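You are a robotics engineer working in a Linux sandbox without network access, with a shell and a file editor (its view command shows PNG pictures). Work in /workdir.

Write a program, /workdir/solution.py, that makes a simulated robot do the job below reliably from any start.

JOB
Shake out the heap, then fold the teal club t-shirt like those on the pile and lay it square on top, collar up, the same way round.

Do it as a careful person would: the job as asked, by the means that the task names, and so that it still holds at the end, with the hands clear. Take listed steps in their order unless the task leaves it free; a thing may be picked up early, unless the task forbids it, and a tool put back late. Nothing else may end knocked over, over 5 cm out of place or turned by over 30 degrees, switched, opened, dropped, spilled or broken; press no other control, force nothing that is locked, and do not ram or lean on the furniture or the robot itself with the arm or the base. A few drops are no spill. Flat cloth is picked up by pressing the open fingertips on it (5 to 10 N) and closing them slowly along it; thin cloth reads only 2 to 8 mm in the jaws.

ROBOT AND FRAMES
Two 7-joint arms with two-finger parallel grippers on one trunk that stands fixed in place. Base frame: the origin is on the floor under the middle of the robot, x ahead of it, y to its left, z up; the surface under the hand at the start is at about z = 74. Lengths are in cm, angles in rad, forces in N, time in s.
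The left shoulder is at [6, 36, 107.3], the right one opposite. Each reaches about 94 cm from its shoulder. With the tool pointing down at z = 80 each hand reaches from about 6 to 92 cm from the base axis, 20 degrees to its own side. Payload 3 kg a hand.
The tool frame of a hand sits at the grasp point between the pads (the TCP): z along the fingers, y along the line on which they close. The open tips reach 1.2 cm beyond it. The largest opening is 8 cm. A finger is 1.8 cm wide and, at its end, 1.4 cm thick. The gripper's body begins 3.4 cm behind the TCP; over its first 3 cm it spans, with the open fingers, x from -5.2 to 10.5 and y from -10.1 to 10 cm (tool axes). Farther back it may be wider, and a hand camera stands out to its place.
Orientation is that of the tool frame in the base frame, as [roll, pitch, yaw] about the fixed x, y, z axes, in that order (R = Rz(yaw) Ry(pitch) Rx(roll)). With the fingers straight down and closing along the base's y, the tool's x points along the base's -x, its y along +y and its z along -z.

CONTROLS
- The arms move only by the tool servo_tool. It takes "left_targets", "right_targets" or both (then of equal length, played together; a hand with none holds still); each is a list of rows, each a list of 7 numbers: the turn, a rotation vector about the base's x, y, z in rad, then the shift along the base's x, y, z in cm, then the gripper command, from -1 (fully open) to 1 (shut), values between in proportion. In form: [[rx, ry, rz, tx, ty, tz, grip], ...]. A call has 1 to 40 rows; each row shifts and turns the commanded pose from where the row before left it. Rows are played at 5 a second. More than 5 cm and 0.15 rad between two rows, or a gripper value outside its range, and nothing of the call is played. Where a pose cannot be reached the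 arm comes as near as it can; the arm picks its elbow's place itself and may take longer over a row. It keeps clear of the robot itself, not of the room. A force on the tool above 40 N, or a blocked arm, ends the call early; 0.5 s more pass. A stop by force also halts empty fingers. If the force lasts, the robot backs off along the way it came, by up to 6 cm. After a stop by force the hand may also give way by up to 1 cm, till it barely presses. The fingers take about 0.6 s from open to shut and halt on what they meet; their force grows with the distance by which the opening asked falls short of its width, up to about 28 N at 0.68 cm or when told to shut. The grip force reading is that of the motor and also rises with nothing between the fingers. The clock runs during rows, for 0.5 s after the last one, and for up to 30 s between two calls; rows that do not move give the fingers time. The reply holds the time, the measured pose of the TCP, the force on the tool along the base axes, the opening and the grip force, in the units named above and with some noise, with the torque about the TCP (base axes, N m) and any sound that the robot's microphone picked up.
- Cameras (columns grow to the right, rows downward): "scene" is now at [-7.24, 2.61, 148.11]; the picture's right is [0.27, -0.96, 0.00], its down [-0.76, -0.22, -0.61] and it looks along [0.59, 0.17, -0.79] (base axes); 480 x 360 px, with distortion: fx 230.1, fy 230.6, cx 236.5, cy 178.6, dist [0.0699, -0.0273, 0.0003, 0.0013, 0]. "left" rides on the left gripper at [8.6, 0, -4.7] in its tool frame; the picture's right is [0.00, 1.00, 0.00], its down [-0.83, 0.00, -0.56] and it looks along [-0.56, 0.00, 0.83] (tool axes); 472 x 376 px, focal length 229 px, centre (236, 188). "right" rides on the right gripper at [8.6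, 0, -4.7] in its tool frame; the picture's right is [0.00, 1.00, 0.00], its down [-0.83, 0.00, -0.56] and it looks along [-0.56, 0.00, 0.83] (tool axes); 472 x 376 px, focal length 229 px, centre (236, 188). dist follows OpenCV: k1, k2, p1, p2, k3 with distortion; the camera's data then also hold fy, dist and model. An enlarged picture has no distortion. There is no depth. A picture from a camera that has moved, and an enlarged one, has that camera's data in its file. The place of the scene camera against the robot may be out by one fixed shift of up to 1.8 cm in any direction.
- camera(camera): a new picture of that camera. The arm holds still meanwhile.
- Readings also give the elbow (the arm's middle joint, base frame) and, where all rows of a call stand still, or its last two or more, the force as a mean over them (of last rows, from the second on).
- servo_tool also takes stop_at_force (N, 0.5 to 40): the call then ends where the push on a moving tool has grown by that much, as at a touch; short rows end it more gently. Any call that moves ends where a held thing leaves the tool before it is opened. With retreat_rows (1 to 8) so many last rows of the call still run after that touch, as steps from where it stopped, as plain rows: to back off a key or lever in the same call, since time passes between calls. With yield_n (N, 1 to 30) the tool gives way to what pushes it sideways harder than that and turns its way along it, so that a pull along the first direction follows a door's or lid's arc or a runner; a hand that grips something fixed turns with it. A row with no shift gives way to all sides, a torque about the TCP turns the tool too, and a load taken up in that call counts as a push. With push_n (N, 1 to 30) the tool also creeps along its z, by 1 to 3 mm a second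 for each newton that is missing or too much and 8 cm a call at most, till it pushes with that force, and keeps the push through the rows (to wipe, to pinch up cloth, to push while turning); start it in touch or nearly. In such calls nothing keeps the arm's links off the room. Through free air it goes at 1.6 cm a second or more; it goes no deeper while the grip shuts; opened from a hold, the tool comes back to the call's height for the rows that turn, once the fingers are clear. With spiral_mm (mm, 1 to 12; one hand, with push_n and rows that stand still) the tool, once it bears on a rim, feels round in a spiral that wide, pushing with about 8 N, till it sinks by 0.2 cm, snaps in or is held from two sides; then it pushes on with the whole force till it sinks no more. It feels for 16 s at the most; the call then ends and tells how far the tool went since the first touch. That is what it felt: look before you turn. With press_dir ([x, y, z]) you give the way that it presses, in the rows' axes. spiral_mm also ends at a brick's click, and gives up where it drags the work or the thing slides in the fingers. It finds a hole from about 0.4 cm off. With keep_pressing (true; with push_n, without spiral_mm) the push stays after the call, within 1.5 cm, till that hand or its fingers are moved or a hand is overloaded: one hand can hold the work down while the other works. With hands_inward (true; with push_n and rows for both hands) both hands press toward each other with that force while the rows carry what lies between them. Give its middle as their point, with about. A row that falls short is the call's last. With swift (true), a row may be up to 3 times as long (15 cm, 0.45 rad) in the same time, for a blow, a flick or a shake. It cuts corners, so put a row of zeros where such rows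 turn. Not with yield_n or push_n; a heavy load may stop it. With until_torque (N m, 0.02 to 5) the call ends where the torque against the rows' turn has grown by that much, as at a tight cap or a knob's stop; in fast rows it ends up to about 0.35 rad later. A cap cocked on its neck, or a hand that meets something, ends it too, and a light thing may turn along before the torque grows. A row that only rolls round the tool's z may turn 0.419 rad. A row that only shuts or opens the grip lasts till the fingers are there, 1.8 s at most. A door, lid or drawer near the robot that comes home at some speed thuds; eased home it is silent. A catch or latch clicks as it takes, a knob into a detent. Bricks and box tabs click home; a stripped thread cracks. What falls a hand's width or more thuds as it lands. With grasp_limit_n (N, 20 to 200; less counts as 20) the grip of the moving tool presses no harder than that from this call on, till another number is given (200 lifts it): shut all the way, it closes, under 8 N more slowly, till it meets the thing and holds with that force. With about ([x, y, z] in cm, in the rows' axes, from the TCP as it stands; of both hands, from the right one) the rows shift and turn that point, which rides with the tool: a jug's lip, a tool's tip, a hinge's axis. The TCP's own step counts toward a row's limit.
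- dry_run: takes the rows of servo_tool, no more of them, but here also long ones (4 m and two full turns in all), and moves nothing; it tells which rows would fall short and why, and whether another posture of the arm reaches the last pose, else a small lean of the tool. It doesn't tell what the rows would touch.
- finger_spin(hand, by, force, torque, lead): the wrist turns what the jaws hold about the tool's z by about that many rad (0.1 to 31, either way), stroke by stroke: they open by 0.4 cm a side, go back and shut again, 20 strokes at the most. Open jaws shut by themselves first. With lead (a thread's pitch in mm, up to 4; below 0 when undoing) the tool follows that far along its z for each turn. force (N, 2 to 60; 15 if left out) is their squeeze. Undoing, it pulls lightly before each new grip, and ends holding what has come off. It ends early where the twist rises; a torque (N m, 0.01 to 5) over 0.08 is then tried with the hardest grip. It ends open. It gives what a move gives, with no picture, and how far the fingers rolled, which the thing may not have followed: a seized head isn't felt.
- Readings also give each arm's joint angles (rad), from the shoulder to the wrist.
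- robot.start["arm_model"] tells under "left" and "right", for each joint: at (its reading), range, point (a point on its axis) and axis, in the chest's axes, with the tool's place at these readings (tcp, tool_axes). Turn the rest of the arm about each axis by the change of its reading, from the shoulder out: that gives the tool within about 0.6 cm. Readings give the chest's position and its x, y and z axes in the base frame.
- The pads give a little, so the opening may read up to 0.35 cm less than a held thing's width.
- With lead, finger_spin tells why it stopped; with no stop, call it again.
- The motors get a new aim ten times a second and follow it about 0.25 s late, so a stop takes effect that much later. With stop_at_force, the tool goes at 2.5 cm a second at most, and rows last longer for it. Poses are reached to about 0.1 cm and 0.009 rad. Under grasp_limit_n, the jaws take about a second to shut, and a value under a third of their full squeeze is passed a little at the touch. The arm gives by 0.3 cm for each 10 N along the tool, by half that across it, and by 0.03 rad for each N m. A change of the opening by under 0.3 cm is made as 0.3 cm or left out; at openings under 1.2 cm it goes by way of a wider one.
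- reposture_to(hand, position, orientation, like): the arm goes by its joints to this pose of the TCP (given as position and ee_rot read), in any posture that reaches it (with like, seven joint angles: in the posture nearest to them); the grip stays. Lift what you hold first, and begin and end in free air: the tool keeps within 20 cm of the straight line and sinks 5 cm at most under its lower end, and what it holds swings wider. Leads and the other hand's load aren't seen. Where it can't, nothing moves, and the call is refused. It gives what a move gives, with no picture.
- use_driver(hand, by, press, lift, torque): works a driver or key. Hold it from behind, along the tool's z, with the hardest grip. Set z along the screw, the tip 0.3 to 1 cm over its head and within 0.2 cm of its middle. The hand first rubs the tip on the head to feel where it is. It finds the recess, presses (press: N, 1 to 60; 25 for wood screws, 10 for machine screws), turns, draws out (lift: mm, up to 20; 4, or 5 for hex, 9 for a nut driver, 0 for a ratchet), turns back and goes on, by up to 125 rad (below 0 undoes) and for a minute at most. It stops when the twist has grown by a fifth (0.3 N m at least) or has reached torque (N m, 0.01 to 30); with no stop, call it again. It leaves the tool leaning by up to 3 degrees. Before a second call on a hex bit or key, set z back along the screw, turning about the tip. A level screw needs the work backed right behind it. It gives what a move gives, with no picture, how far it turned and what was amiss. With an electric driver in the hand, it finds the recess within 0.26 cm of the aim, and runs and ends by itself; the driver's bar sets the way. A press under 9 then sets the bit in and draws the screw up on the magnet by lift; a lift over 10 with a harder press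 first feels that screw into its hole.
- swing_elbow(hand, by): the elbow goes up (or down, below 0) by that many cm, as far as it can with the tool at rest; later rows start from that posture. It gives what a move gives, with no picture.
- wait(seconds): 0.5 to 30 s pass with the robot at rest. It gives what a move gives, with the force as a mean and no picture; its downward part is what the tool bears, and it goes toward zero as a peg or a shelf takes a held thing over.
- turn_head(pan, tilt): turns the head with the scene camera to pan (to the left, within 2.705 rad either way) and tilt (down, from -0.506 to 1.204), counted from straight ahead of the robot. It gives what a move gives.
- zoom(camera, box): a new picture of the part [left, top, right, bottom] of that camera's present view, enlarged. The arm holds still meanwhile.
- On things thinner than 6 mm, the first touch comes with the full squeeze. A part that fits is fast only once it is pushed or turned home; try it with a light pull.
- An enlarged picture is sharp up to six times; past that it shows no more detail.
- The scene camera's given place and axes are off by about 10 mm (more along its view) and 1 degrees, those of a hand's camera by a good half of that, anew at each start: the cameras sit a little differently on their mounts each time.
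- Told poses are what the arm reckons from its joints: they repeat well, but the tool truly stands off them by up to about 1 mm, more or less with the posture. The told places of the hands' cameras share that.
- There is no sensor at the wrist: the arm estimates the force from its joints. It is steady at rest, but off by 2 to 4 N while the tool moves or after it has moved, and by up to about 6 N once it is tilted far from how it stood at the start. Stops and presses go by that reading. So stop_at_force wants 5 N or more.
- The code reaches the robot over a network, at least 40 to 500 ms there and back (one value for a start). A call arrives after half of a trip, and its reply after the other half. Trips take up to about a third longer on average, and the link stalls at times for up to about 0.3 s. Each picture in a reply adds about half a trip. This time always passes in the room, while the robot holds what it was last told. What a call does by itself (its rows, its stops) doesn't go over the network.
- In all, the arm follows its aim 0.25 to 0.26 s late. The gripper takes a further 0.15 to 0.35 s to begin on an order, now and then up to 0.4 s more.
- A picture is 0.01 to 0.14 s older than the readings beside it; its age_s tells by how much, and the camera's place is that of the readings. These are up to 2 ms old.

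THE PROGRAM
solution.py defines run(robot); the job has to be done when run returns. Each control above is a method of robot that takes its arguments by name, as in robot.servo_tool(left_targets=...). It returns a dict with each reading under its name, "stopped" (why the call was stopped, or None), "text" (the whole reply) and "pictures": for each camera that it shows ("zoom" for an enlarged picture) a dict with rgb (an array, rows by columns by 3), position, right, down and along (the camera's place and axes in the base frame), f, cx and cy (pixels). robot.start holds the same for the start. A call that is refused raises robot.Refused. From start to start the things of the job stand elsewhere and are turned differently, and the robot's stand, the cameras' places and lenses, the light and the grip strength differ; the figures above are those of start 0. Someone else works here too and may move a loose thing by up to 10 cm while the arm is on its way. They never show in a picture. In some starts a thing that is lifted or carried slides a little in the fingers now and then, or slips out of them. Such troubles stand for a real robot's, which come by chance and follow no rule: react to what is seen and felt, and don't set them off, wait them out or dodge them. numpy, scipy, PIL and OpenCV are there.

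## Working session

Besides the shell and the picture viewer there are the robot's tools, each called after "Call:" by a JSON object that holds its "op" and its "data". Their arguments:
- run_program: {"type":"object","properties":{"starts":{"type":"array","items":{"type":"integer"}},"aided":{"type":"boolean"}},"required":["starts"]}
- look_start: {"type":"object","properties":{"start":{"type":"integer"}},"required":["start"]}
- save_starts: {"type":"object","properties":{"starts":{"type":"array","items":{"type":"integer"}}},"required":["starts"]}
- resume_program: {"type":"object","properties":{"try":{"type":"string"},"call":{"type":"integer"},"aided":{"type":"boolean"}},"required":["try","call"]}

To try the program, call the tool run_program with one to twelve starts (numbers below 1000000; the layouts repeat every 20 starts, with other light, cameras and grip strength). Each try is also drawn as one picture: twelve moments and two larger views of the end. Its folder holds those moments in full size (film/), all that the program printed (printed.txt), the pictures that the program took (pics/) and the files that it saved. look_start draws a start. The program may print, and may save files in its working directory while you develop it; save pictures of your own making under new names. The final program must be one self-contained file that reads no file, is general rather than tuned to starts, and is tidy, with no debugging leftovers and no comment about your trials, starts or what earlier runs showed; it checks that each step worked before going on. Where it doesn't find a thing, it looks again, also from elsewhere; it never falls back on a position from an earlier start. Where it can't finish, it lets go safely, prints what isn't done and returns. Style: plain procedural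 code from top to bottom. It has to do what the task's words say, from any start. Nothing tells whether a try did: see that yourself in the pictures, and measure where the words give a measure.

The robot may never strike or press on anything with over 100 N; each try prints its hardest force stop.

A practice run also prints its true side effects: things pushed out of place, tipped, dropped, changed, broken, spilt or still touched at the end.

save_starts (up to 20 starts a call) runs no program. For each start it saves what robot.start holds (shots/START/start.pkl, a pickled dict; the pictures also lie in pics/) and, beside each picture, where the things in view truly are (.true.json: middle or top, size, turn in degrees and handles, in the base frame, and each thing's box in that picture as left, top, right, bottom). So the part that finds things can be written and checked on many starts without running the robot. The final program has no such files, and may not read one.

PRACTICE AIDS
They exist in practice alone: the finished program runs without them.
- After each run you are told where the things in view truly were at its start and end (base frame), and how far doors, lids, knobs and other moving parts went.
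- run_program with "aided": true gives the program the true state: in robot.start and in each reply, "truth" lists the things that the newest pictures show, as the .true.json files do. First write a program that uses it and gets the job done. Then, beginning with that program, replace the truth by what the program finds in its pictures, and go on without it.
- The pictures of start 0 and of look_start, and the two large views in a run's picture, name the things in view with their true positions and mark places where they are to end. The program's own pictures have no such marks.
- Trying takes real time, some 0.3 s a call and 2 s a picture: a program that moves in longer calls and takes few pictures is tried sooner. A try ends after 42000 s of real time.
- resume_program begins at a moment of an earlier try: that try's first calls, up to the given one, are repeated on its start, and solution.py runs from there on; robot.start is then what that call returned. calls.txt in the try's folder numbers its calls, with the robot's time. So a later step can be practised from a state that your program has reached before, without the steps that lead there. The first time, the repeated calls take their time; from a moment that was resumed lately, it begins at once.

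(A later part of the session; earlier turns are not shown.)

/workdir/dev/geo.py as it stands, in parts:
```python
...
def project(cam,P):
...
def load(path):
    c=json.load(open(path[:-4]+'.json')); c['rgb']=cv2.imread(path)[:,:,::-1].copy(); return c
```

Call:
{"op": "run_program", "data": {"starts": [0], "aided": true}}

```text
start 0: the program ran to its end; ended at 19 s after 12 calls; force stops 0; side effects: club tee is still touched; picture: runs/003_start0/film.png
truly, at the start (base frame, cm): teal club t-shirt middle [47.5, 8.2, 78.4], its own corners (two of the hem, then the upper outer ends) [[56.7, 9.8, 74.3], [46.6, 6.2, 74.2], [54.3, 21.4, 75.2], [54.9, 2.9, 74.1]], the middle of its top edge [36.3, 10.3, 74.4], 12% lying open; folded club t-shirt middle [51.4, -33.0, 76.9], turned -84.0 degrees; folded club t-shirt middle [52.3, -33.4, 74.9], turned -85.0 degrees; yellow cloth middle [79.0, -33.2, 76.6], its own corners [[76.8, -33.4, 74.1], [83.3, -43.1, 75.6], [84.5, -24.4, 76.0], [79.5, -19.3, 74.2]], 21% lying open
truly, at the end (base frame, cm): teal club t-shirt middle [51.7, 10.7, 129.1], its own corners (two of the hem, then the upper outer ends) [[61.8, 16.1, 124.3], [53.6, 14.1, 132.1], [54.7, 11.0, 112.2], [58.2, 6.3, 108.4]], the middle of its top edge [47.6, 7.0, 109.6], 9% lying open; folded club t-shirt middle [51.4, -33.0, 76.9], turned -84.0 degrees; folded club t-shirt middle [52.3, -33.4, 74.9], turned -85.0 degrees; yellow cloth middle [79.0, -33.2, 76.6], its own corners [[76.8, -33.4, 74.1], [83.3, -43.1, 75.6], [84.5, -24.4, 76.0], [79.5, -19.3, 74.2]], 21% lying open
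], [41.9, 14.8, 145.7], [47.8, 0.7, 111.4]], 'top_z': 149.6, 'own_corners': [[61.4, 16.4, 124.2], [53.6, 14.1, 132.0], [54.3, 11.3, 112.1], [58.0, 6.0, 108.2]], 'lies_open': 0.09, 'neck': [47.0, 7.2, 109.6]}, {'name': 'folded club t-shirt', 'centre': [51.4, -33.0, 76.9], 'size': [28.6, 37.2, 2.0], 'yaw': -84.0, 'tilt': 0, 'foot_top_z': [76.0, 77.9]}, {'name': 'folded club t-shirt', 'centre': [52.3, -33.4, 74.9], 'size': [28.6, 37.2, 2.0], 'yaw': -85.0, 'tilt': 0, 'foot_top_z': [73.6, 76.2]}, {'name': 'yellow cloth', 'centre': [79.0, -33.2, 76.6], 'corners': [[88.3, -29.4, 75.2], [79.5, -19.3, 74.2], [72.1, -35.7, 75.8], [83.3, -43.1, 75.6]], 'top_z': 81.9, 'own_corners': [[76.8, -33.4, 74.1], [83.3, -43.1, 75.6], [84.5, -24.4, 76.0], [79.5, -19.3, 74.2]], 'lies_open': 0.21}]
taken [{'name': 'teal club t-shirt', 'centre': [51.7, 10.7, 129.1], 'corners': [[63.0, 9.0, 120.5], [61.0, 17.8, 126.0], [41.9, 14.8, 145.7], [48.2, 0.5, 111.5]], 'top_z': 149.6, 'own_corners': [[61.8, 16.1, 124.3], [53.6, 14.2, 132.1], [54.7, 11.0, 112.2], [58.2, 6.3, 108.4]], 'lies_open': 0.09, 'neck': [47.6, 7.0, 109.6]}, {'name': 'folded club t-shirt', 'centre': [51.4, -33.0, 76.9], 'size': [28.6, 37.2, 2.0], 'yaw': -84.0, 'tilt': 0, 'foot_top_z': [76.0, 77.9]}, {'name': 'folded club t-shirt', 'centre': [52.3, -33.4, 74.9], 'size': [28.6, 37.2, 2.0], 'yaw': -85.0, 'tilt': 0, 'foot_top_z': [73.6, 76.2]}, {'name': 'yellow cloth', 'centre': [79.0, -33.2, 76.6], 'corners': [[88.3, -29.4, 75.2], [79.5, -19.3, 74.2], [72.1, -35.7, 75.8], [83.3, -43.1, 75.6]], 'top_z': 81.9, 'own_corners': [[76.8, -33.4, 74.1], [83.3, -43.1, 75.6], [84.5, -24.4, 76.0], [79.5, -19.3, 74.2]], 'lies_open': 0.21}]
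45.746378898620605 t: 18.5
left_position: [49.78, 11.89, 145.53]
left_ee_rot: [3.142, -0.002, -3.14]
left_ft_force: [1.0, -0.6, -1.6]
left_mean force: [1.01, -0.65, -1.69]
left_moment: [0.08, 0.19, 0.03]
left_width: 0.99
left_gripper_force: 28.2
left_joint angles: [0.353, 0.382, 0.349, 0.435, -0.178, 2.339, 0.555]
left_elbow: [22.81, 26.81, 133.71]
right_position: [50.02, -32.96, 109.97]
right_ee_rot: [3.14, 0.0, 3.14]
right_ft_force: [-1.3, 0.8, 0.7]
right_mean force: [-1.31, 0.78, 0.69]
right_moment: [-0.02, -0.01, 0.16]
right_width: 8.01
right_gripper_force: 0.1
right_joint angles: [0.113, -0.344, -0.042, 2.361, -0.014, 1.122, 0.082]
right_elbow: [3.1, -36.69, 139.8]
chest position: [0.01, -0.0, 107.29]
chest axes: [[1.0, 0.0, 0.0], [0.0, 1.0, 0.0], [0.0, 0.0, 1.0]]
head pan, tilt: [0.15, 0.552]
```

```bash
cd /workdir; ls -R runs/003_start0; cut -c1-200 runs/003_start0/printed.txt | grep -v -E '^(left|right|chest|head)'; cat runs/003_start0/calls.txt | cut -c1-200
```

```text
runs/003_start0:
calls.txt
film
film.png
pics
printed.txt
solution.py

runs/003_start0/film:
00_0s.png
01_0s.png
02_6s.png
03_6s.png
04_14s.png
05_14s.png
06_14s.png
07_14s.png
08_16s.png
09_16s.png
10_19s.png
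11_19s.png

runs/003_start0/pics:
000_left.json
000_left.png
000_right.json
000_right.png
000_scene.json
000_scene.png
001_zoom.json
001_zoom.png
002_zoom.json
002_zoom.png
004_right.json
004_right.png
005_left.json
005_left.png
011_scene.json
011_scene.png
013_scene.json
013_scene.png
/workdir/runs/003_start0 ['.link', 'solution.py', 'printed.txt', 'pics'] True ['Refused', 'start']
[{'name': 'teal club t-shirt', 'centre': [47.5, 8.2, 78.4], 'corners': [[57.1, 2.0, 74.3], [52.6, 23.2, 74.7], [36.0, 14.2, 75.0], [41.9, 0.0, 80.1]], 'top_z': 88.4, 'own_corners': [[56.7, 9.8, 74.3],
0.5960574150085449 4.50 times; it has an f, cx and cy of its own
0.5004258155822754 2.80 times; it has an f, cx and cy of its own
move 7 real 3.9 t 3.1 None []
move 4 real 26.4 t 5.7 None []
t: 9.7
move 18 real 83.5 t 14.2 None []
taken [{'name': 'teal club t-shirt', 'centre': [51.5, 10.7, 129.1], 'corners': [[62.7, 8.9, 120.3], [60.8, 18.0, 125.9], [41.9, 14.8, 145.7], [47.8, 0.7, 111.4]], 'top_z': 149.6, 'own_corners': [[61.4
taken [{'name': 'teal club t-shirt', 'centre': [51.7, 10.7, 129.1], 'corners': [[63.0, 9.0, 120.5], [61.0, 17.8, 126.0], [41.9, 14.8, 145.7], [48.2, 0.5, 111.5]], 'top_z': 149.6, 'own_corners': [[61.8
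45.746378898620605 t: 18.5
1 0.1 s zoom
2 0.3 s zoom
3 3.1 s servo_tool
4 3.2 s camera
5 3.4 s camera
6 5.7 s servo_tool
7 9.7 s servo_tool
8 14.2 s servo_tool
9 14.3 s camera
10 15.7 s turn_head
11 15.9 s camera
12 18.5 s wait
```

View /workdir/runs/003_start0/film.png

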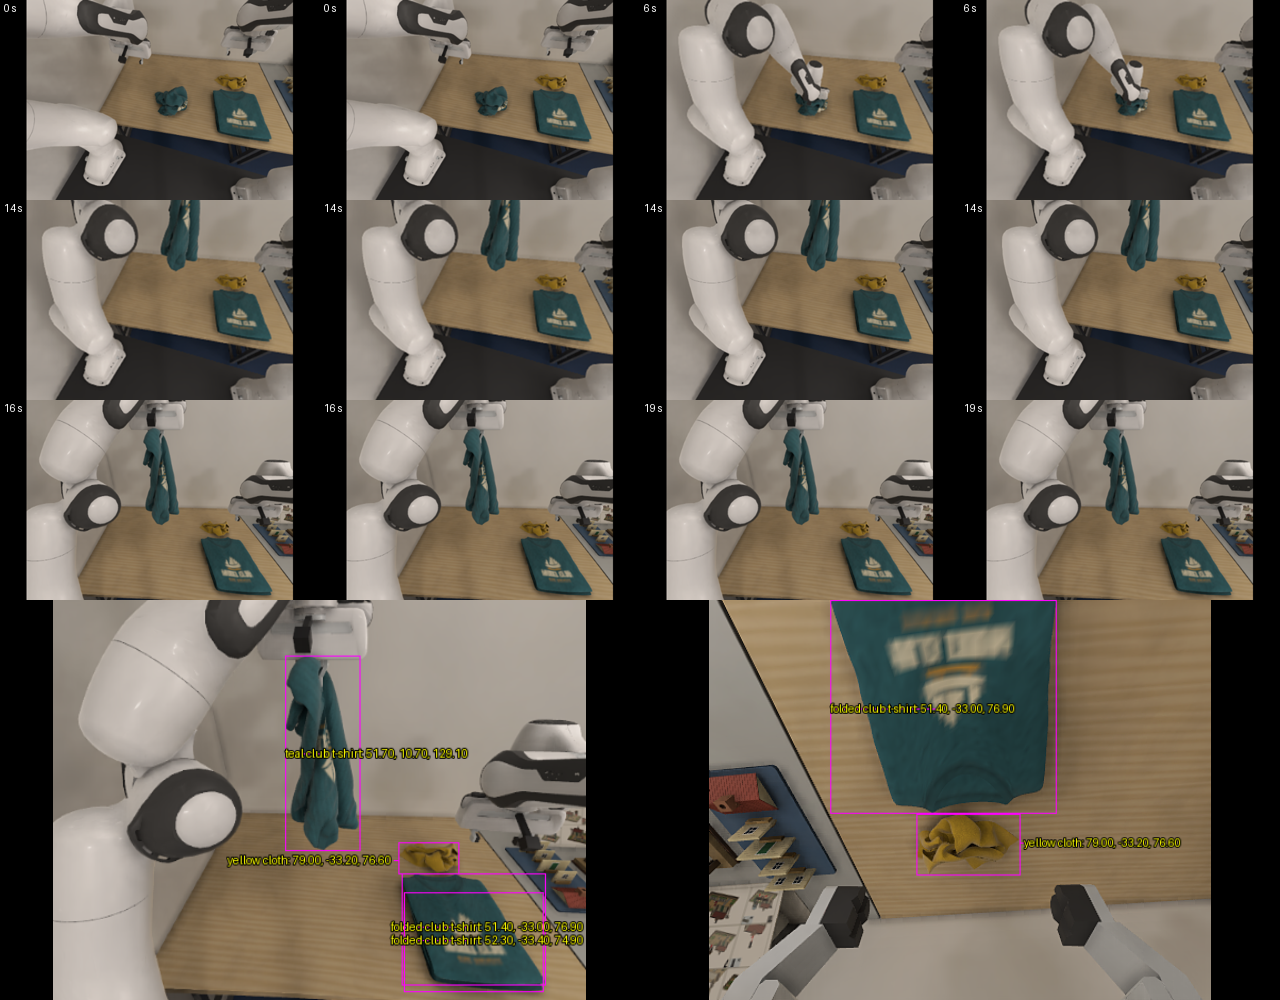

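View /workdir/runs/003_start0/pics/001_zoom.png

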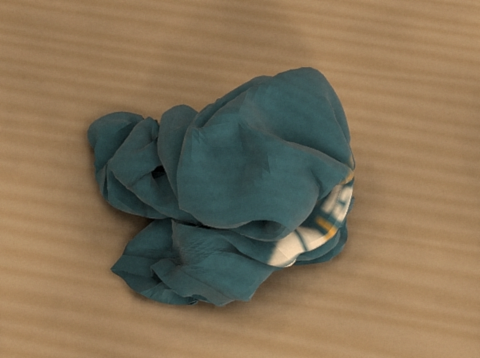

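View /workdir/runs/003_start0/pics/002_zoom.png

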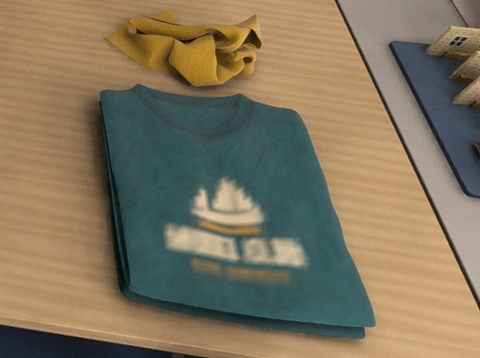

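```bash
cd /workdir; cat runs/003_start0/pics/001_zoom.json; echo; grep -A18 '^t: 9.7' runs/003_start0/printed.txt | cut -c1-200
```

```text
{"position": [-7.24, 2.6, 148.11], "right": [0.2735, -0.9619, 0.0], "down": [-0.7595, -0.216, -0.6136], "along": [0.5902, 0.1678, -0.7896], "f": 1035.4, "cx": 113.0, "cy": 172.7, "age_s": 0.034}
t: 9.7
left_position: [46.96, 9.84, 80.03]
left_ee_rot: [3.141, 0.002, 3.141]
left_ft_force: [1.1, -0.8, -1.0]
left_mean force: [0.84, -0.24, -0.97]
left_moment: [0.04, 0.2, 0.06]
left_width: 1.01
left_gripper_force: 28.3
left_joint angles: [0.288, 0.374, 0.243, 2.426, -0.255, 0.361, 0.752]
left_elbow: [23.7, 28.73, 133.8]
right_position: [50.01, -32.96, 109.97]
right_ee_rot: [3.14, 0.0, 3.14]
right_ft_force: [-0.4, 0.7, -2.2]
right_mean force: [-0.38, 0.68, -2.2]
right_moment: [-0.05, 0.06, 0.13]
right_width: 8.01
right_gripper_force: 0.0
right_joint angles: [0.113, -0.344, -0.042, 2.361, -0.014, 1.122, 0.082]
right_elbow: [3.1, -36.69, 139.8]
```

```bash
cd /workdir; which gcc cc g++ clang tcc as ld rustc go; python3 -c "
import pkgutil; print(sorted(m.name for m in pkgutil.iter_modules() if 'site-packages' in str(getattr(m.module_finder,'path',''))))"; lscpu | grep -E 'Model name|Flags' | cut -c1-600; df -h . | tail -1
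cat > dev/kin.py <<'E'
import numpy as np, pickle
from scipy.spatial.transform import Rotation as Rot
AM=pickle.load(open('/workdir/shots/0/start.pkl','rb'))['arm_model']
CH=np.array([0,0,107.3])
def rod(a,t):
    K=np.array([[0,-a[2],a[1]],[a[2],0,-a[0]],[-a[1],a[0],0]]); return np.eye(3)+np.sin(t)*K+(1-np.cos(t))*K@K
def fk(h,q):
    m=AM[h]; R=np.eye(3); t=np.zeros(3); P=[];A=[]
    for i in range(7):
        a=np.array(m['axis'][i]); a/=np.linalg.norm(a); p=np.array(m['point'][i])
        P.append(R@p+t+CH); A.append(R@a)
        Ri=rod(a,q[i]-m['at'][i]); t=t+R@(p-Ri@p); R=R@Ri
    return R@np.array(m['tcp'])+t+CH, R@np.array(m['tool_axes']).T, np.array(P), np.array(A)
def ik(h,p,R,q0,it=60):
    q=np.array(q0,float); lo,hi=np.array(AM[h]['range']).T
    for _ in range(it):
        x,Rx,P,A=fk(h,q)
        e=np.r_[(p-x)/30,Rot.from_matrix(R@Rx.T).as_rotvec()]
        if np.linalg.norm(e)<2e-3: break
        J=np.vstack([np.cross(A,x-P).T/30,A.T])
        mid=(lo+hi)/2; u=(q-mid)/(hi-lo)*2
        g=-0.15*u**5
        Ji=J.T@np.linalg.inv(J@J.T+2e-3*np.eye(6))
        dq=Ji@e+(np.eye(7)-Ji@J)@g*min(1,np.linalg.norm(e)*10)
        q=np.clip(q+dq/max(1,np.abs(dq).max()/.3),lo,hi)
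    x,Rx,P,A=fk(h,q)
    return q,np.linalg.norm(p-x),np.linalg.norm(Rot.from_matrix(R@Rx.T).as_rotvec())
DOWN=np.diag([-1.,1,-1])
def tool(az=0,el=0,roll=0):
    """el: 0 down, 90 level; az: heading of the fingers; roll about own z (deg)"""
    return rod([0,0,1],np.radians(az))@rod([0,1,0],-np.radians(el))@DOWN@rod([0,0,1],np.radians(roll))
def path(h,q,poses,n=12,verbose=True):
    for p,R in poses:
        p0,R0,_,_=fk(h,q); rv=Rot.from_matrix(R@R0.T).as_rotvec(); worst=0; ymax=-99
        for s in np.linspace(0,1,n+1)[1:]:
            q,e,er=ik(h,p0+s*(np.array(p)-p0),Rot.from_rotvec(rv*s).as_matrix()@R0,q); worst=max(worst,e+er*30)
            ymax=max(ymax,np.abs(fk(h,q)[2][:,1]).max())
        P=fk(h,q)[2]
        if verbose: print(h,np.round(p),'err %.1f end %.1f'%(worst,e+er*30),'q',np.round(q,2),'elbow',P[3].round(),'wrist',P[4].round(),'ymax',round(ymax))
    return q
E
cd dev; python3 -c "
from kin import *
print(fk('left',[0.353, 0.382, 0.349, 0.435, -0.178, 2.339, 0.555])[:2])
print(tool(0,90).round(2))
q0=AM['left']['at']
for roll in (0,90,-90,180):
  for az in (-30,-60):
    print('roll',roll,'az',az)
    path('left',q0,[([47,10,80],tool(az,0,roll)),([47,10,130],tool(az,45,roll)),([47,10,175],tool(az,90,roll)),([47,10,185],tool(az,120,roll)),([47,10,100],tool(az,80,roll))])
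"
```

```text
['OpenGL', 'PIL', 'absl', 'etils', 'fsspec', 'glfw', 'importlib_resources', 'mujoco', 'numpy', 'scipy', 'typing_extensions', 'zipp']
/dev/vda        252G  1.4G   80G   2% /
(array([ 49.78269963,  11.81123723, 145.52488366]), array([[-9.99999768e-01, -4.73106688e-04, -1.09974883e-03],
       [-4.74195034e-04,  9.99999829e-01,  6.61522170e-04],
       [ 1.09959525e-03,  6.62402579e-04, -9.99999661e-01]]))
[[-0.  0.  1.]
 [ 0.  1.  0.]
 [-1.  0. -0.]]
roll 0 az -30
left [47 10 80] err 0.0 end 0.0 q [ 0.33  0.37  0.21  2.43 -0.21  0.36  0.2 ] elbow [ 23.  28. 134.] wrist [ 40.  16. 101.] ymax 37
left [ 47  10 130] err 0.0 end 0.0 q [ 0.32 -0.63  0.21  2.38  0.2   0.6  -0.1 ] elbow [ -6.  38. 138.] wrist [ 29.  20. 138.] ymax 42
left [ 47  10 175] err 0.0 end 0.0 q [ 0.23 -0.31  0.24  1.34  0.13  0.53 -0.04] elbow [  4.  35. 140.] wrist [ 29.  20. 166.] ymax 42
left [ 47  10 185] err 0.1 end 0.0 q [ 0.14 -0.03  0.38  1.02 -0.13  0.06  0.14] elbow [ 12.  32. 139.] wrist [ 36.  18. 167.] ymax 38
left [ 47  10 100] err 46.2 end 46.2 q [ 0.16  0.19  0.47  3.04  0.11 -0.58 -0.08] elbow [ 18.  30. 137.] wrist [21. 24. 98.] ymax 44
roll 0 az -60
left [47 10 80] err 0.0 end 0.0 q [ 0.35  0.37  0.18  2.43 -0.19  0.36 -0.35] elbow [ 23.  28. 134.] wrist [ 40.  16. 101.] ymax 38
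left [ 47  10 130] err 0.0 end 0.0 q [ 0.25 -0.58  0.17  2.28  0.71  0.87 -0.94] elbow [ -5.  37. 138.] wrist [ 32.  22. 141.] ymax 40
left [ 47  10 175] err 0.0 end 0.0 q [ 0.32 -0.23  0.06  1.2   0.96  0.86 -0.73] elbow [  7.  35. 140.] wrist [ 32.  25. 168.] ymax 41
left [ 47  10 185] err 0.1 end 0.0 q [ 0.44 -0.01  0.1   0.86  1.29  0.45 -0.99] elbow [ 13.  32. 139.] wrist [ 33.  20. 170.] ymax 38
left [ 47  10 100] err 0.0 end 0.0 q [ 0.47 -0.15 -0.09  2.73  2.31  0.97 -2.74] elbow [  9.  35. 140.] wrist [ 35.  25. 112.] ymax 46
roll 90 az -30
left [47 10 80] err 0.0 end 0.0 q [ 0.41  0.36  0.14  2.43 -0.14  0.35 -1.43] elbow [ 23.  27. 134.] wrist [ 40.  15. 101.] ymax 38
left [ 47  10 130] err 0.0 end 0.0 q [ 0.4  -0.62  0.14  2.38  0.11  0.59 -1.61] elbow [ -5.  40. 138.] wrist [ 29.  20. 138.] ymax 43
left [ 47  10 175] err 0.0 end 0.0 q [ 0.34 -0.3   0.16  1.35  0.06  0.52 -1.57] elbow [  4.  35. 140.] wrist [ 29.  20. 166.] ymax 43
left [ 47  10 185] err 0.1 end 0.0 q [ 0.27 -0.03  0.27  1.02 -0.15  0.06 -1.42] elbow [ 12.  32. 139.] wrist [ 36.  18. 167.] ymax 39
left [ 47  10 100] err 46.2 end 46.2 q [ 0.13  0.19  0.49  3.04  0.11 -0.58 -1.65] elbow [ 18.  30. 137.] wrist [21. 24. 98.] ymax 43
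roll 90 az -60
left [47 10 80] err 0.0 end 0.0 q [ 0.43  0.36  0.11  2.43 -0.12  0.35 -1.97] elbow [ 23.  27. 134.] wrist [ 40.  15. 101.] ymax 38
left [ 47  10 130] err 0.0 end 0.0 q [ 0.36 -0.57  0.08  2.29  0.64  0.83 -2.47] elbow [ -4.  39. 138.] wrist [ 32.  23. 141.] ymax 42
left [ 47  10 175] err 0.0 end 0.0 q [ 0.49 -0.23 -0.06  1.21  0.89  0.83 -2.28] elbow [  7.  36. 140.] wrist [ 32.  25. 168.] ymax 43
left [ 47  10 185] err 0.1 end 0.0 q [ 0.6  -0.01 -0.05  0.86  1.28  0.45 -2.56] elbow [ 13.  32. 139.] wrist [ 33.  20. 170.] ymax 39
left [ 47  10 100] err 0.1 end 0.1 q [-0.97 -1.02  1.49  2.84  2.69  1.57 -3.65] elbow [ -2.   9. 124.] wrist [ 31.  23. 108.] ymax 48
roll -90 az -30
left [47 10 80] err 0.0 end 0.0 q [ 0.27  0.38  0.26  2.43 -0.27  0.36  1.8 ] elbow [ 24.  29. 134.] wrist [ 41.  16. 101.] ymax 37
left [ 47  10 130] err 0.0 end 0.0 q [ 0.23 -0.64  0.28  2.38  0.29  0.61  1.4 ] elbow [ -7.  37. 137.] wrist [ 28.  19. 138.] ymax 40
left [ 47  10 175] err 0.0 end 0.0 q [-0.   -0.33  0.39  1.34  0.3   0.54  1.44] elbow [  3.  33. 140.] wrist [ 28.  19. 166.] ymax 40
left [ 47  10 185] err 0.1 end 0.1 q [-0.2  -0.04  0.71  1.02 -0.06  0.06  1.66] elbow [ 12.  32. 139.] wrist [ 36.  17. 167.] ymax 36
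left [ 47  10 100] err 45.8 end 45.8 q [ 0.94  0.18 -0.31  3.04  0.1  -0.58  1.63] elbow [ 16.  27. 137.] wrist [22. 25. 98.] ymax 49
roll -90 az -60
left [47 10 80] err 0.0 end 0.0 q [ 0.28  0.37  0.25  2.43 -0.26  0.36  1.27] elbow [ 24.  29. 134.] wrist [ 41.  16. 101.] ymax 37
left [ 47  10 130] err 0.0 end 0.0 q [ 0.16 -0.59  0.23  2.28  0.76  0.9   0.59] elbow [ -5.  36. 138.] wrist [ 32.  22. 141.] ymax 39
left [ 47  10 175] err 0.0 end 0.0 q [ 0.21 -0.23  0.13  1.2   1.    0.88  0.83] elbow [  6.  35. 140.] wrist [ 31.  25. 169.] ymax 39
left [ 47  10 185] err 0.1 end 0.0 q [ 0.33 -0.01  0.21  0.86  1.29  0.45  0.58] elbow [ 13.  32. 139.] wrist [ 33.  20. 170.] ymax 38
left [ 47  10 100] err 0.0 end 0.0 q [ 0.36 -0.15  0.02  2.74  2.32  0.98 -1.16] elbow [  9.  35. 140.] wrist [ 34.  25. 112.] ymax 44
roll 180 az -30
left [47 10 80] err 7.2 end 7.2 q [ 1.93  1.2  -1.29  2.31  1.46  1.12  2.08] elbow [  3.   5. 117.] wrist [ 39.   7. 101.] ymax 36
left [ 47  10 130] err 7.8 end 7.8 q [ 2.09  1.42 -2.39  2.26  1.47  1.52  2.08] elbow [ -4.   7. 118.] wrist [ 27.  14. 140.] ymax 36
left [ 47  10 175] err 16.2 end 16.2 q [ 1.9   0.76 -2.48  1.26  1.54  1.03  2.08] elbow [  5.  18. 135.] wrist [ 27.  17. 167.] ymax 36
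left [ 47  10 185] err 12.5 end 12.5 q [ 1.75  0.51 -2.01  0.88  1.53  0.36  2.08] elbow [ 11.  22. 137.] wrist [ 32.  13. 168.] ymax 36
left [ 47  10 100] err 10.3 end 10.3 q [ 2.46  1.06 -1.6   2.76  2.86  0.79  1.09] elbow [-10.  12. 123.] wrist [ 26.  13. 108.] ymax 36
roll 180 az -60
left [47 10 80] err 0.2 end 0.0 q [ 1.45  0.54 -0.78  2.37  0.83  0.52  2.08] elbow [ 14.  16. 131.] wrist [ 38.  10. 101.] ymax 37
left [ 47  10 130] err 0.1 end 0.0 q [ 2.41  0.91 -2.43  2.22  1.29  1.41  1.89] elbow [ -6.  18. 132.] wrist [ 31.  20. 143.] ymax 36
left [ 47  10 175] err 7.5 end 7.5 q [ 2.07  0.47 -2.4   1.18  1.71  1.26  2.08] elbow [  7.  25. 138.] wrist [ 31.  25. 169.] ymax 36
left [ 47  10 185] err 1.7 end 1.7 q [ 2.02  0.15 -1.78  0.86  1.61  0.58  2.08] elbow [ 12.  30. 139.] wrist [ 33.  20. 171.] ymax 36
left [ 47  10 100] err 0.0 end 0.0 q [ 2.22  0.7  -1.77  2.81  2.52  1.41  0.84] elbow [  1.  16. 132.] wrist [ 32.  24. 109.] ymax 36which: no gcc in (/usr/local/sbin:/usr/local/bin:/usr/sbin:/usr/bin:/sbin:/bin)
which: no cc in (/usr/local/sbin:/usr/local/bin:/usr/sbin:/usr/bin:/sbin:/bin)
which: no g++ in (/usr/local/sbin:/usr/local/bin:/usr/sbin:/usr/bin:/sbin:/bin)
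which: no clang in (/usr/local/sbin:/usr/local/bin:/usr/sbin:/usr/bin:/sbin:/bin)
which: no tcc in (/usr/local/sbin:/usr/local/bin:/usr/sbin:/usr/bin:/sbin:/bin)
which: no as in (/usr/local/sbin:/usr/local/bin:/usr/sbin:/usr/bin:/sbin:/bin)
which: no ld in (/usr/local/sbin:/usr/local/bin:/usr/sbin:/usr/bin:/sbin:/bin)
which: no rustc in (/usr/local/sbin:/usr/local/bin:/usr/sbin:/usr/bin:/sbin:/bin)
which: no go in (/usr/local/sbin:/usr/local/bin:/usr/sbin:/usr/bin:/sbin:/bin)
bash: lscpu: command not found
```

```bash
cd /workdir; python3 -c "import mujoco; print(mujoco.__version__)"; cd dev; python3 -c "
from kin import *
for h,s in (('left',-1),('right',1)):
  q0=AM[h]['at']
  for az in (70,85):
    print(h,az)
    path(h,q0,[([48,5-s*30,115],tool(s*az,60)),([48,5-s*22,110],tool(s*az,90)),([52,5,110],tool(s*az,90)),([52,5,92],tool(s*az,90)),([52,5-s*15,135],tool(s*az,90)),([48,5,178],tool(s*az,90)),([48,5-s*40,140],tool(s*az,70))])
"
python3 -c "
import pickle,cv2,numpy as np
ims=[]
for i in (0,3,7,13,17,19,5,6):
    im=pickle.load(open(f'../shots/{i}/start.pkl','rb'))['pictures']['scene']['rgb']
    f=cv2.GaussianBlur(im.astype(np.float32),(0,0),0.8)
    R,G,B=f.transpose(2,0,1)
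    a=(G-R)/(G+R+10); b=(B-G)/(G+B+10)
    m=(a>0.07)&(b<0.10)
    o=im.copy(); o[m]=(255,0,255); ims.append(o)
    print(i,np.percentile(a[m],[5,50,95]).round(2),np.percentile(b[m],[5,50,95]).round(2))
cv2.imwrite('../m0.png',np.vstack([np.hstack(ims[:4]),np.hstack(ims[4:])])[:,:,::-1])
"
```

```text
3.10.0
left 70
left [ 48  35 115] err 0.0 end 0.0 q [ 0.72 -0.83 -0.9   2.59  0.51  0.88 -1.6 ] elbow [ -5.  54. 132.] wrist [ 34.  49. 126.] ymax 54
left [ 48  27 110] err 0.1 end 0.0 q [ 1.14 -1.15 -1.28  2.76  0.94  0.54 -2.16] elbow [  1.  65. 122.] wrist [ 34.  44. 115.] ymax 65
left [ 52   5 110] err 0.0 end 0.0 q [ 1.99 -1.1  -1.38  2.37  2.01  0.21 -3.11] elbow [ 24.  58. 123.] wrist [ 45.  24. 119.] ymax 67
left [52  5 92] err 0.1 end 0.1 q [ 2.2  -1.09 -1.88  2.37  1.89  0.56 -3.28] elbow [ 29.  55. 120.] wrist [ 46.  25. 101.] ymax 61
left [ 52  20 135] err 0.0 end 0.0 q [ 1.18 -0.87 -0.77  2.37  1.13  0.56 -1.71] elbow [  4.  57. 132.] wrist [ 37.  36. 136.] ymax 61
left [ 48   5 178] err 0.0 end 0.0 q [ 0.98  0.14 -0.75  0.66  1.19  1.12 -0.65] elbow [ 17.  30. 138.] wrist [ 36.  23. 171.] ymax 58
left [ 48  45 140] err 0.0 end 0.0 q [ 0.88 -0.93 -0.92  1.98  0.42  1.29 -1.23] elbow [ -3.  57. 130.] wrist [ 33.  61. 144.] ymax 61
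left 85
left [ 48  35 115] err 0.0 end 0.0 q [ 0.78 -0.66 -0.99  2.42  0.55  1.19 -1.81] elbow [ -0.  52. 135.] wrist [ 38.  51. 127.] ymax 52
left [ 48  27 110] err 0.1 end 0.1 q [ 1.16 -0.78 -1.35  2.58  0.98  1.07 -2.21] elbow [  5.  58. 131.] wrist [ 39.  47. 115.] ymax 58
left [ 52   5 110] err 0.0 end 0.0 q [ 1.91 -0.7  -1.47  2.39  1.5   0.71 -2.48] elbow [ 20.  52. 132.] wrist [ 45.  25. 117.] ymax 58
left [52  5 92] err 0.1 end 0.0 q [ 2.26 -0.98 -1.96  2.32  1.43  0.69 -2.84] elbow [ 30.  53. 122.] wrist [ 48.  25. 100.] ymax 56
left [ 52  20 135] err 0.0 end 0.0 q [ 1.2  -0.76 -0.91  2.23  1.07  0.97 -1.71] elbow [  6.  55. 134.] wrist [ 42.  40. 136.] ymax 57
left [ 48   5 178] err 2.3 end 2.3 q [ 0.63  0.5  -1.52  0.32  2.49  1.49 -0.58] elbow [ 23.  34. 135.] wrist [ 41.  26. 169.] ymax 56
left [ 48  45 140] err 156.9 end 96.0 q [ 2.05 -1.53 -0.11  0.8   2.36 -0.58 -3.65] elbow [ 21.  63. 117.] wrist [ 38.  90. 140.] ymax 90
right 70
right [ 48 -25 115] err 0.0 end 0.0 q [ 0.59 -0.65 -0.54  2.64  0.92  0.8  -1.73] elbow [ -3. -47. 137.] wrist [ 34. -38. 127.] ymax 47
right [ 48 -17 110] err 0.0 end 0.0 q [ 1.02 -0.52 -0.91  2.71  1.73  0.93 -2.53] elbow [  6. -49. 137.] wrist [ 36. -35. 117.] ymax 50
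right [ 52   5 110] err 0.0 end 0.0 q [ 1.37  0.02 -0.78  2.34  2.34  0.97 -2.6 ] elbow [ 13. -31. 139.] wrist [ 41. -13. 118.] ymax 49
right [52  5 92] err 0.1 end 0.1 q [ 1.22  0.53 -0.66  2.35  2.58  1.44 -2.69] elbow [ 18. -17. 131.] wrist [ 41. -13. 100.] ymax 36
right [ 52 -10 135] err 0.0 end 0.0 q [ 1.14 -0.61 -0.61  2.28  1.52  0.56 -1.91] elbow [  5. -49. 137.] wrist [ 37. -27. 138.] ymax 52
right [ 48   5 178] err 3.3 end 3.3 q [ 0.75  0.47 -0.64  0.22  1.27  1.09 -0.45] elbow [ 24. -26. 132.] wrist [ 37. -14. 167.] ymax 52
right [ 48 -35 140] err 240.6 end 113.6 q [-2.86 -1.73  2.86  0.1   2.86 -0.58 -3.65] elbow [ 35. -30.  95.] wrist [ 73. -18.  92.] ymax 118
right 85
right [ 48 -25 115] err 0.0 end 0.0 q [ 0.47 -0.48 -0.52  2.49  0.91  1.17 -1.91] elbow [  1. -43. 139.] wrist [ 38. -41. 128.] ymax 43
right [ 48 -17 110] err 0.1 end 0.0 q [ 0.7  -0.23 -0.71  2.59  1.54  1.4  -2.42] elbow [  9. -41. 140.] wrist [ 40. -37. 117.] ymax 43
right [ 52   5 110] err 0.1 end 0.0 q [ 0.96  0.09 -0.47  2.28  2.03  1.2  -2.43] elbow [ 15. -30. 138.] wrist [ 44. -15. 117.] ymax 40
right [52  5 92] err 0.0 end 0.0 q [ 0.87  0.52 -0.41  2.23  2.19  1.49 -2.68] elbow [ 23. -21. 131.] wrist [ 46. -15. 100.] ymax 36
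right [ 52 -10 135] err 0.0 end 0.0 q [ 0.8  -0.41 -0.51  2.19  1.5   1.12 -1.85] elbow [  5. -43. 139.] wrist [ 42. -30. 137.] ymax 45
right [ 48   5 178] err 5.3 end 5.3 q [ 0.22  0.37  0.79  0.5   0.54  1.01 -0.57] elbow [ 21. -27. 135.] wrist [ 40. -14. 167.] ymax 45
right [ 48 -35 140] err 0.1 end 0.0 q [-0.59 -0.33  0.07  1.89  1.21  1.98 -1.72] elbow [  4. -34. 140.] wrist [ 38. -53. 148.] ymax 53
0 [0.09 0.19 0.22] [-0.03  0.    0.01]
3 [0.09 0.19 0.23] [-0.07 -0.04  0.07]
7 [0.08 0.2  0.24] [-0.04 -0.    0.01]
13 [0.08 0.12 0.25] [-0.07 -0.01  0.1 ]
17 [0.08 0.22 0.26] [-0.06 -0.01  0.06]
19 [0.08 0.21 0.26] [-0.06 -0.03  0.05]
5 [0.08 0.23 0.27] [-0.04  0.01  0.08]
6 [0.09 0.24 0.28] [-0.04  0.02  0.08]
```

View /workdir/m0.png

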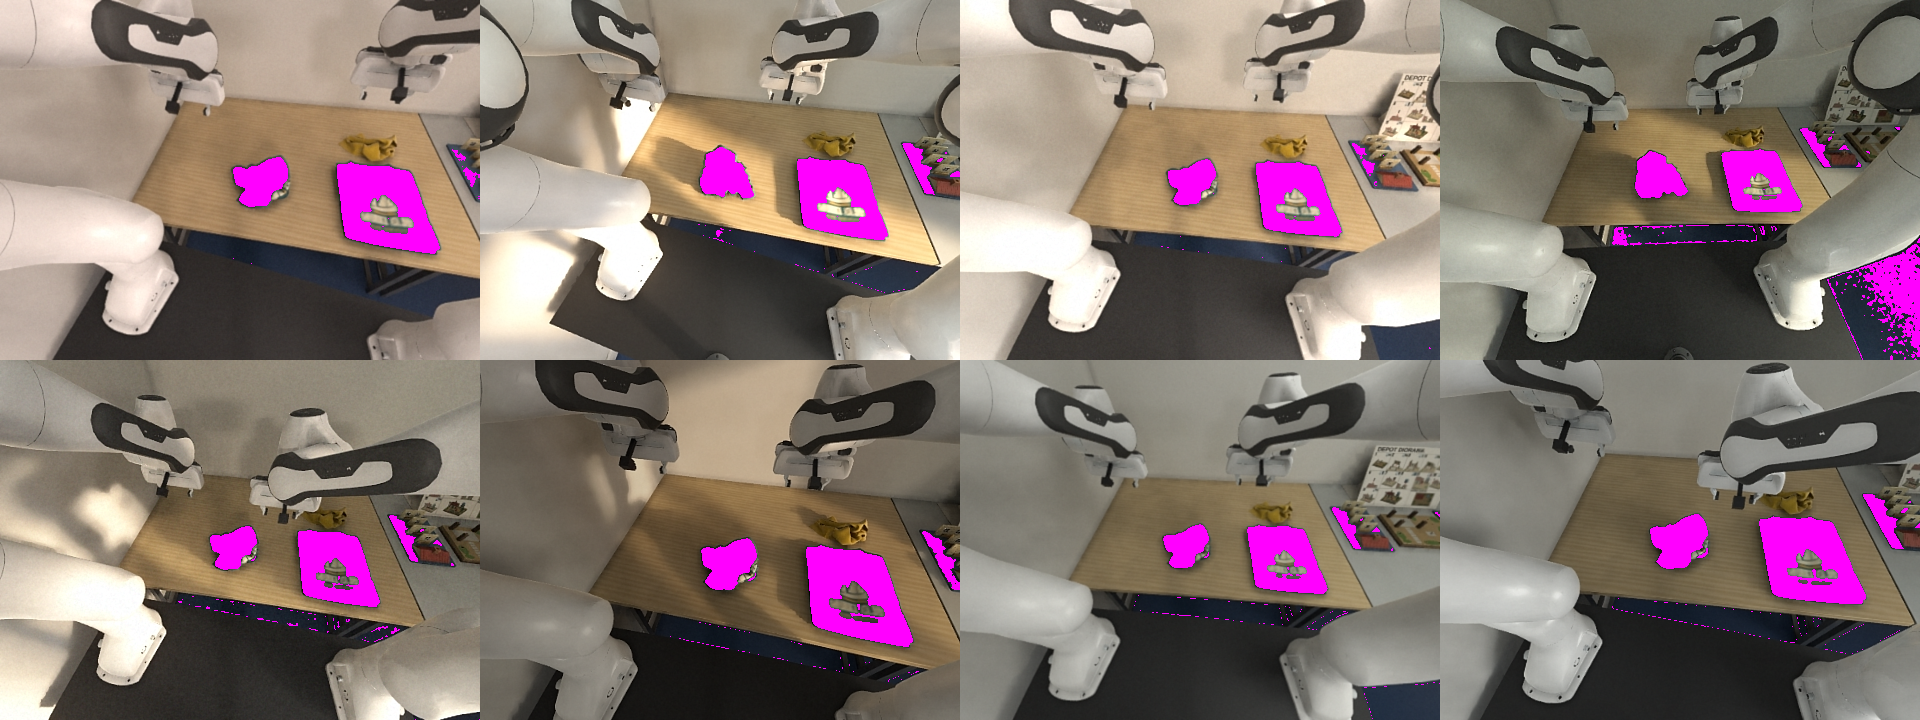

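```bash
cd /workdir; cat > dev/lib.py <<'E'
import numpy as np, time, cv2, pickle
from scipy.spatial.transform import Rotation as Rot
from geo import project
S={}; G={'left':-1,'right':-1}; ROB=[None]; N=[0]; T0=time.time()
DOWN=Rot.from_euler('xyz',[np.pi,0,np.pi])
def tool(az=0,el=0,roll=0):
    return Rot.from_euler('z',az,degrees=True)*Rot.from_euler('y',-el,degrees=True)*DOWN*Rot.from_euler('z',roll,degrees=True)
def init(robot):
    ROB[0]=robot; S.update(robot.start)
    for h in G: G[h]=1 if S[h+'_width']<3 else -1
def call(name,note='',**kw):
    t=time.time(); r=getattr(ROB[0],name)(**kw); N[0]+=1
    S.update({k:v for k,v in r.items() if k not in('truth',)})
    s=f"[{N[0]}] {name} {note} real {time.time()-t:.0f} t {S.get('t')} {r.get('stopped') or ''}"
    if name not in('camera','zoom','dry_run'):
        for h in G: s+=f"\n     {h[0]} {np.round(S[h+'_position'],1)} w {S[h+'_width']} F {S[h+'_ft_force']} elb {np.round(S[h+'_elbow'])} q {np.round(S[h+'_joint angles'],2)}"
    for th in r.get('truth') or []:
        if 'teal' in th['name']: S['tee']=th; s+=f"\n     TRUE {th['own_corners']} neck {th['neck']} open {th['lies_open']} top {th['top_z']}"
    print(s,flush=True); return r
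def pose(h): return np.array(S[h+'_position'],float), Rot.from_euler('xyz',S[h+'_ee_rot'])
def rows_for(paths,step=4.5,turn=.14,swift=False):
    """paths: hand -> list of (p,R[,grip]) way points, played together"""
    cur={h:pose(h) for h in paths}; rows={h:[] for h in paths}
    for i in range(max(len(v) for v in paths.values())):
        n=1; d={}
        for h,v in paths.items():
            w=v[min(i,len(v)-1)]; p0,R0=cur[h]
            p=p0 if w[0] is None else np.array(w[0],float); R=R0 if w[1] is None else w[1]
            if len(w)>2: G[h]=w[2]
            dr=(R*R0.inv()).as_rotvec(); d[h]=(dr,p-p0,G[h]); cur[h]=(p,R)
            n=max(n,int(np.ceil(np.linalg.norm(p-p0)/step-1e-6)),int(np.ceil(np.linalg.norm(dr)/turn-1e-6)))
        for h,(dr,dp,g) in d.items(): rows[h]+=[[float(x) for x in np.r_[dr/n,dp/n,g]]]*n
    return rows
def play(rows,note='',**kw):
    n=len(next(iter(rows.values())))
    for i in range(0,n,40):
        r=call('servo_tool',f'{note} rows {min(40,n-i)}',**{h+'_targets':v[i:i+40] for h,v in rows.items()},**kw)
        if r['stopped']: break
    return r
def move(note='',step=4.5,turn=.14,left=None,right=None,**kw):
    paths={h:(v if isinstance(v,list) else [v]) for h,v in (('left',left),('right',right)) if v is not None}
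    return play(rows_for(paths,step,turn),note,**kw)
def fast(note='',step=10,turn=.3,**kw): return move(note,step=step,turn=turn,swift=True,**kw)
def grip(n=1,**hs):
    G.update(hs); return play({h:[[0,0,0,0,0,0,g]]*n for h,g in hs.items()},'grip')
def cam(c): return call('camera',c,camera=c)['pictures'][c]
def zoom(c,box): return call('zoom',c,camera=c,box=[int(b) for b in box])['pictures']['zoom']
def teal(rgb):
    f=cv2.GaussianBlur(rgb.astype(np.float32),(0,0),0.8); R,Gr,B=f.transpose(2,0,1)
    m=((Gr-R)/(Gr+R+10)>0.09)&((B-Gr)/(Gr+B+10)<0.06)
    return cv2.morphologyEx(m.astype(np.uint8),cv2.MORPH_OPEN,np.ones((2,2),np.uint8))
def rays(c,uv):
    uv=np.asarray(uv,np.float64).reshape(-1,1,2)
    K=np.array([[c['f'],0,c['cx']],[0,c.get('fy',c['f']),c['cy']],[0,0,1.]])
    n=cv2.undistortPoints(uv,K,np.array(c['dist'],float) if c.get('dist') is not None else None).reshape(-1,2)
    d=n[:,:1]*np.array(c['right'])+n[:,1:]*np.array(c['down'])+np.array(c['along'])
    return d/np.linalg.norm(d,axis=1,keepdims=True)
def upright(c,anchor,half=30,z0=72,z1=185,s=4):
    """the picture redrawn on the upright plane through anchor that faces the camera"""
    n=np.array(anchor,float)-c['position']; n[2]=0; n/=np.linalg.norm(n); r=np.array([n[1],-n[0],0])
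    u=(np.arange(2*half*s)+.5)/s-half; z=z1-(np.arange((z1-z0)*s)+.5)/s
    P=np.array([anchor[0],anchor[1],0])+u[None,:,None]*r+z[:,None,None]*np.array([0,0,1.])
    uv=project(c,P).astype(np.float32)
    return cv2.remap(np.ascontiguousarray(c['rgb']),uv[...,0],uv[...,1],cv2.INTER_LINEAR),P
def lowest(c,anchor):
    im,P=upright(c,anchor); m=cv2.morphologyEx(teal(im),cv2.MORPH_CLOSE,np.ones((5,5),np.uint8))
    n,lab=cv2.connectedComponents(m); w=lab.shape[1]
    cnt=np.bincount(lab[:,w//2-20:w//2+20].ravel(),minlength=n); cnt[0]=0
    rr,cc=np.nonzero(lab==cnt.argmax()); k=rr>=rr.max()-4
    return P[rr[k],cc[k]].mean(0)
def meet(c1,p1,c2,p2):
    A=np.zeros((3,3)); b=np.zeros(3)
    for c,p in((c1,p1),(c2,p2)):
        d=p-c['position']; d/=np.linalg.norm(d); M=np.eye(3)-np.outer(d,d); A+=M; b+=M@c['position']
    return np.linalg.solve(A,b)
E
cat > solution.py <<'E'
import sys; sys.path.insert(0,'/workdir/dev')
from lib import *
def run(robot):
    init(robot); print('begin',time.time())
    move('ready',left=([47,10,105],tool(-20)),right=([48,-30,115],tool(40,30)))
    fast('hang',left=[([47,10,130],tool(-35,35)),([45,5,175],tool(-40,90))],right=[([48,-25,115],tool(70,60)),([48,-22,110],tool(80,90))])
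    cam('scene')
    move('reach',right=([48,5,105],tool(80,90)))
    move('swap',left=[([45,22,160],tool(-45,80)),([45,20,140],tool(-50,70))],right=[([46,-10,120],tool(70,90)),([46,-15,140],tool(60,90))])
    move('swap2',left=([50,20,110],tool(-65,75)),right=([45,-5,175],tool(40,90)))
    cam('scene')
    move('reach',left=([50,-5,100],tool(-70,80)))
    move('stretch',left=[([50,15,115],tool(-60,70)),([50,30,140],tool(-20,45))],right=[([48,-25,160],tool(30,70)),([50,-50,140],tool(20,45))])
    cam('scene')
    print('end',time.time())
E
```

```text
(no output)
```

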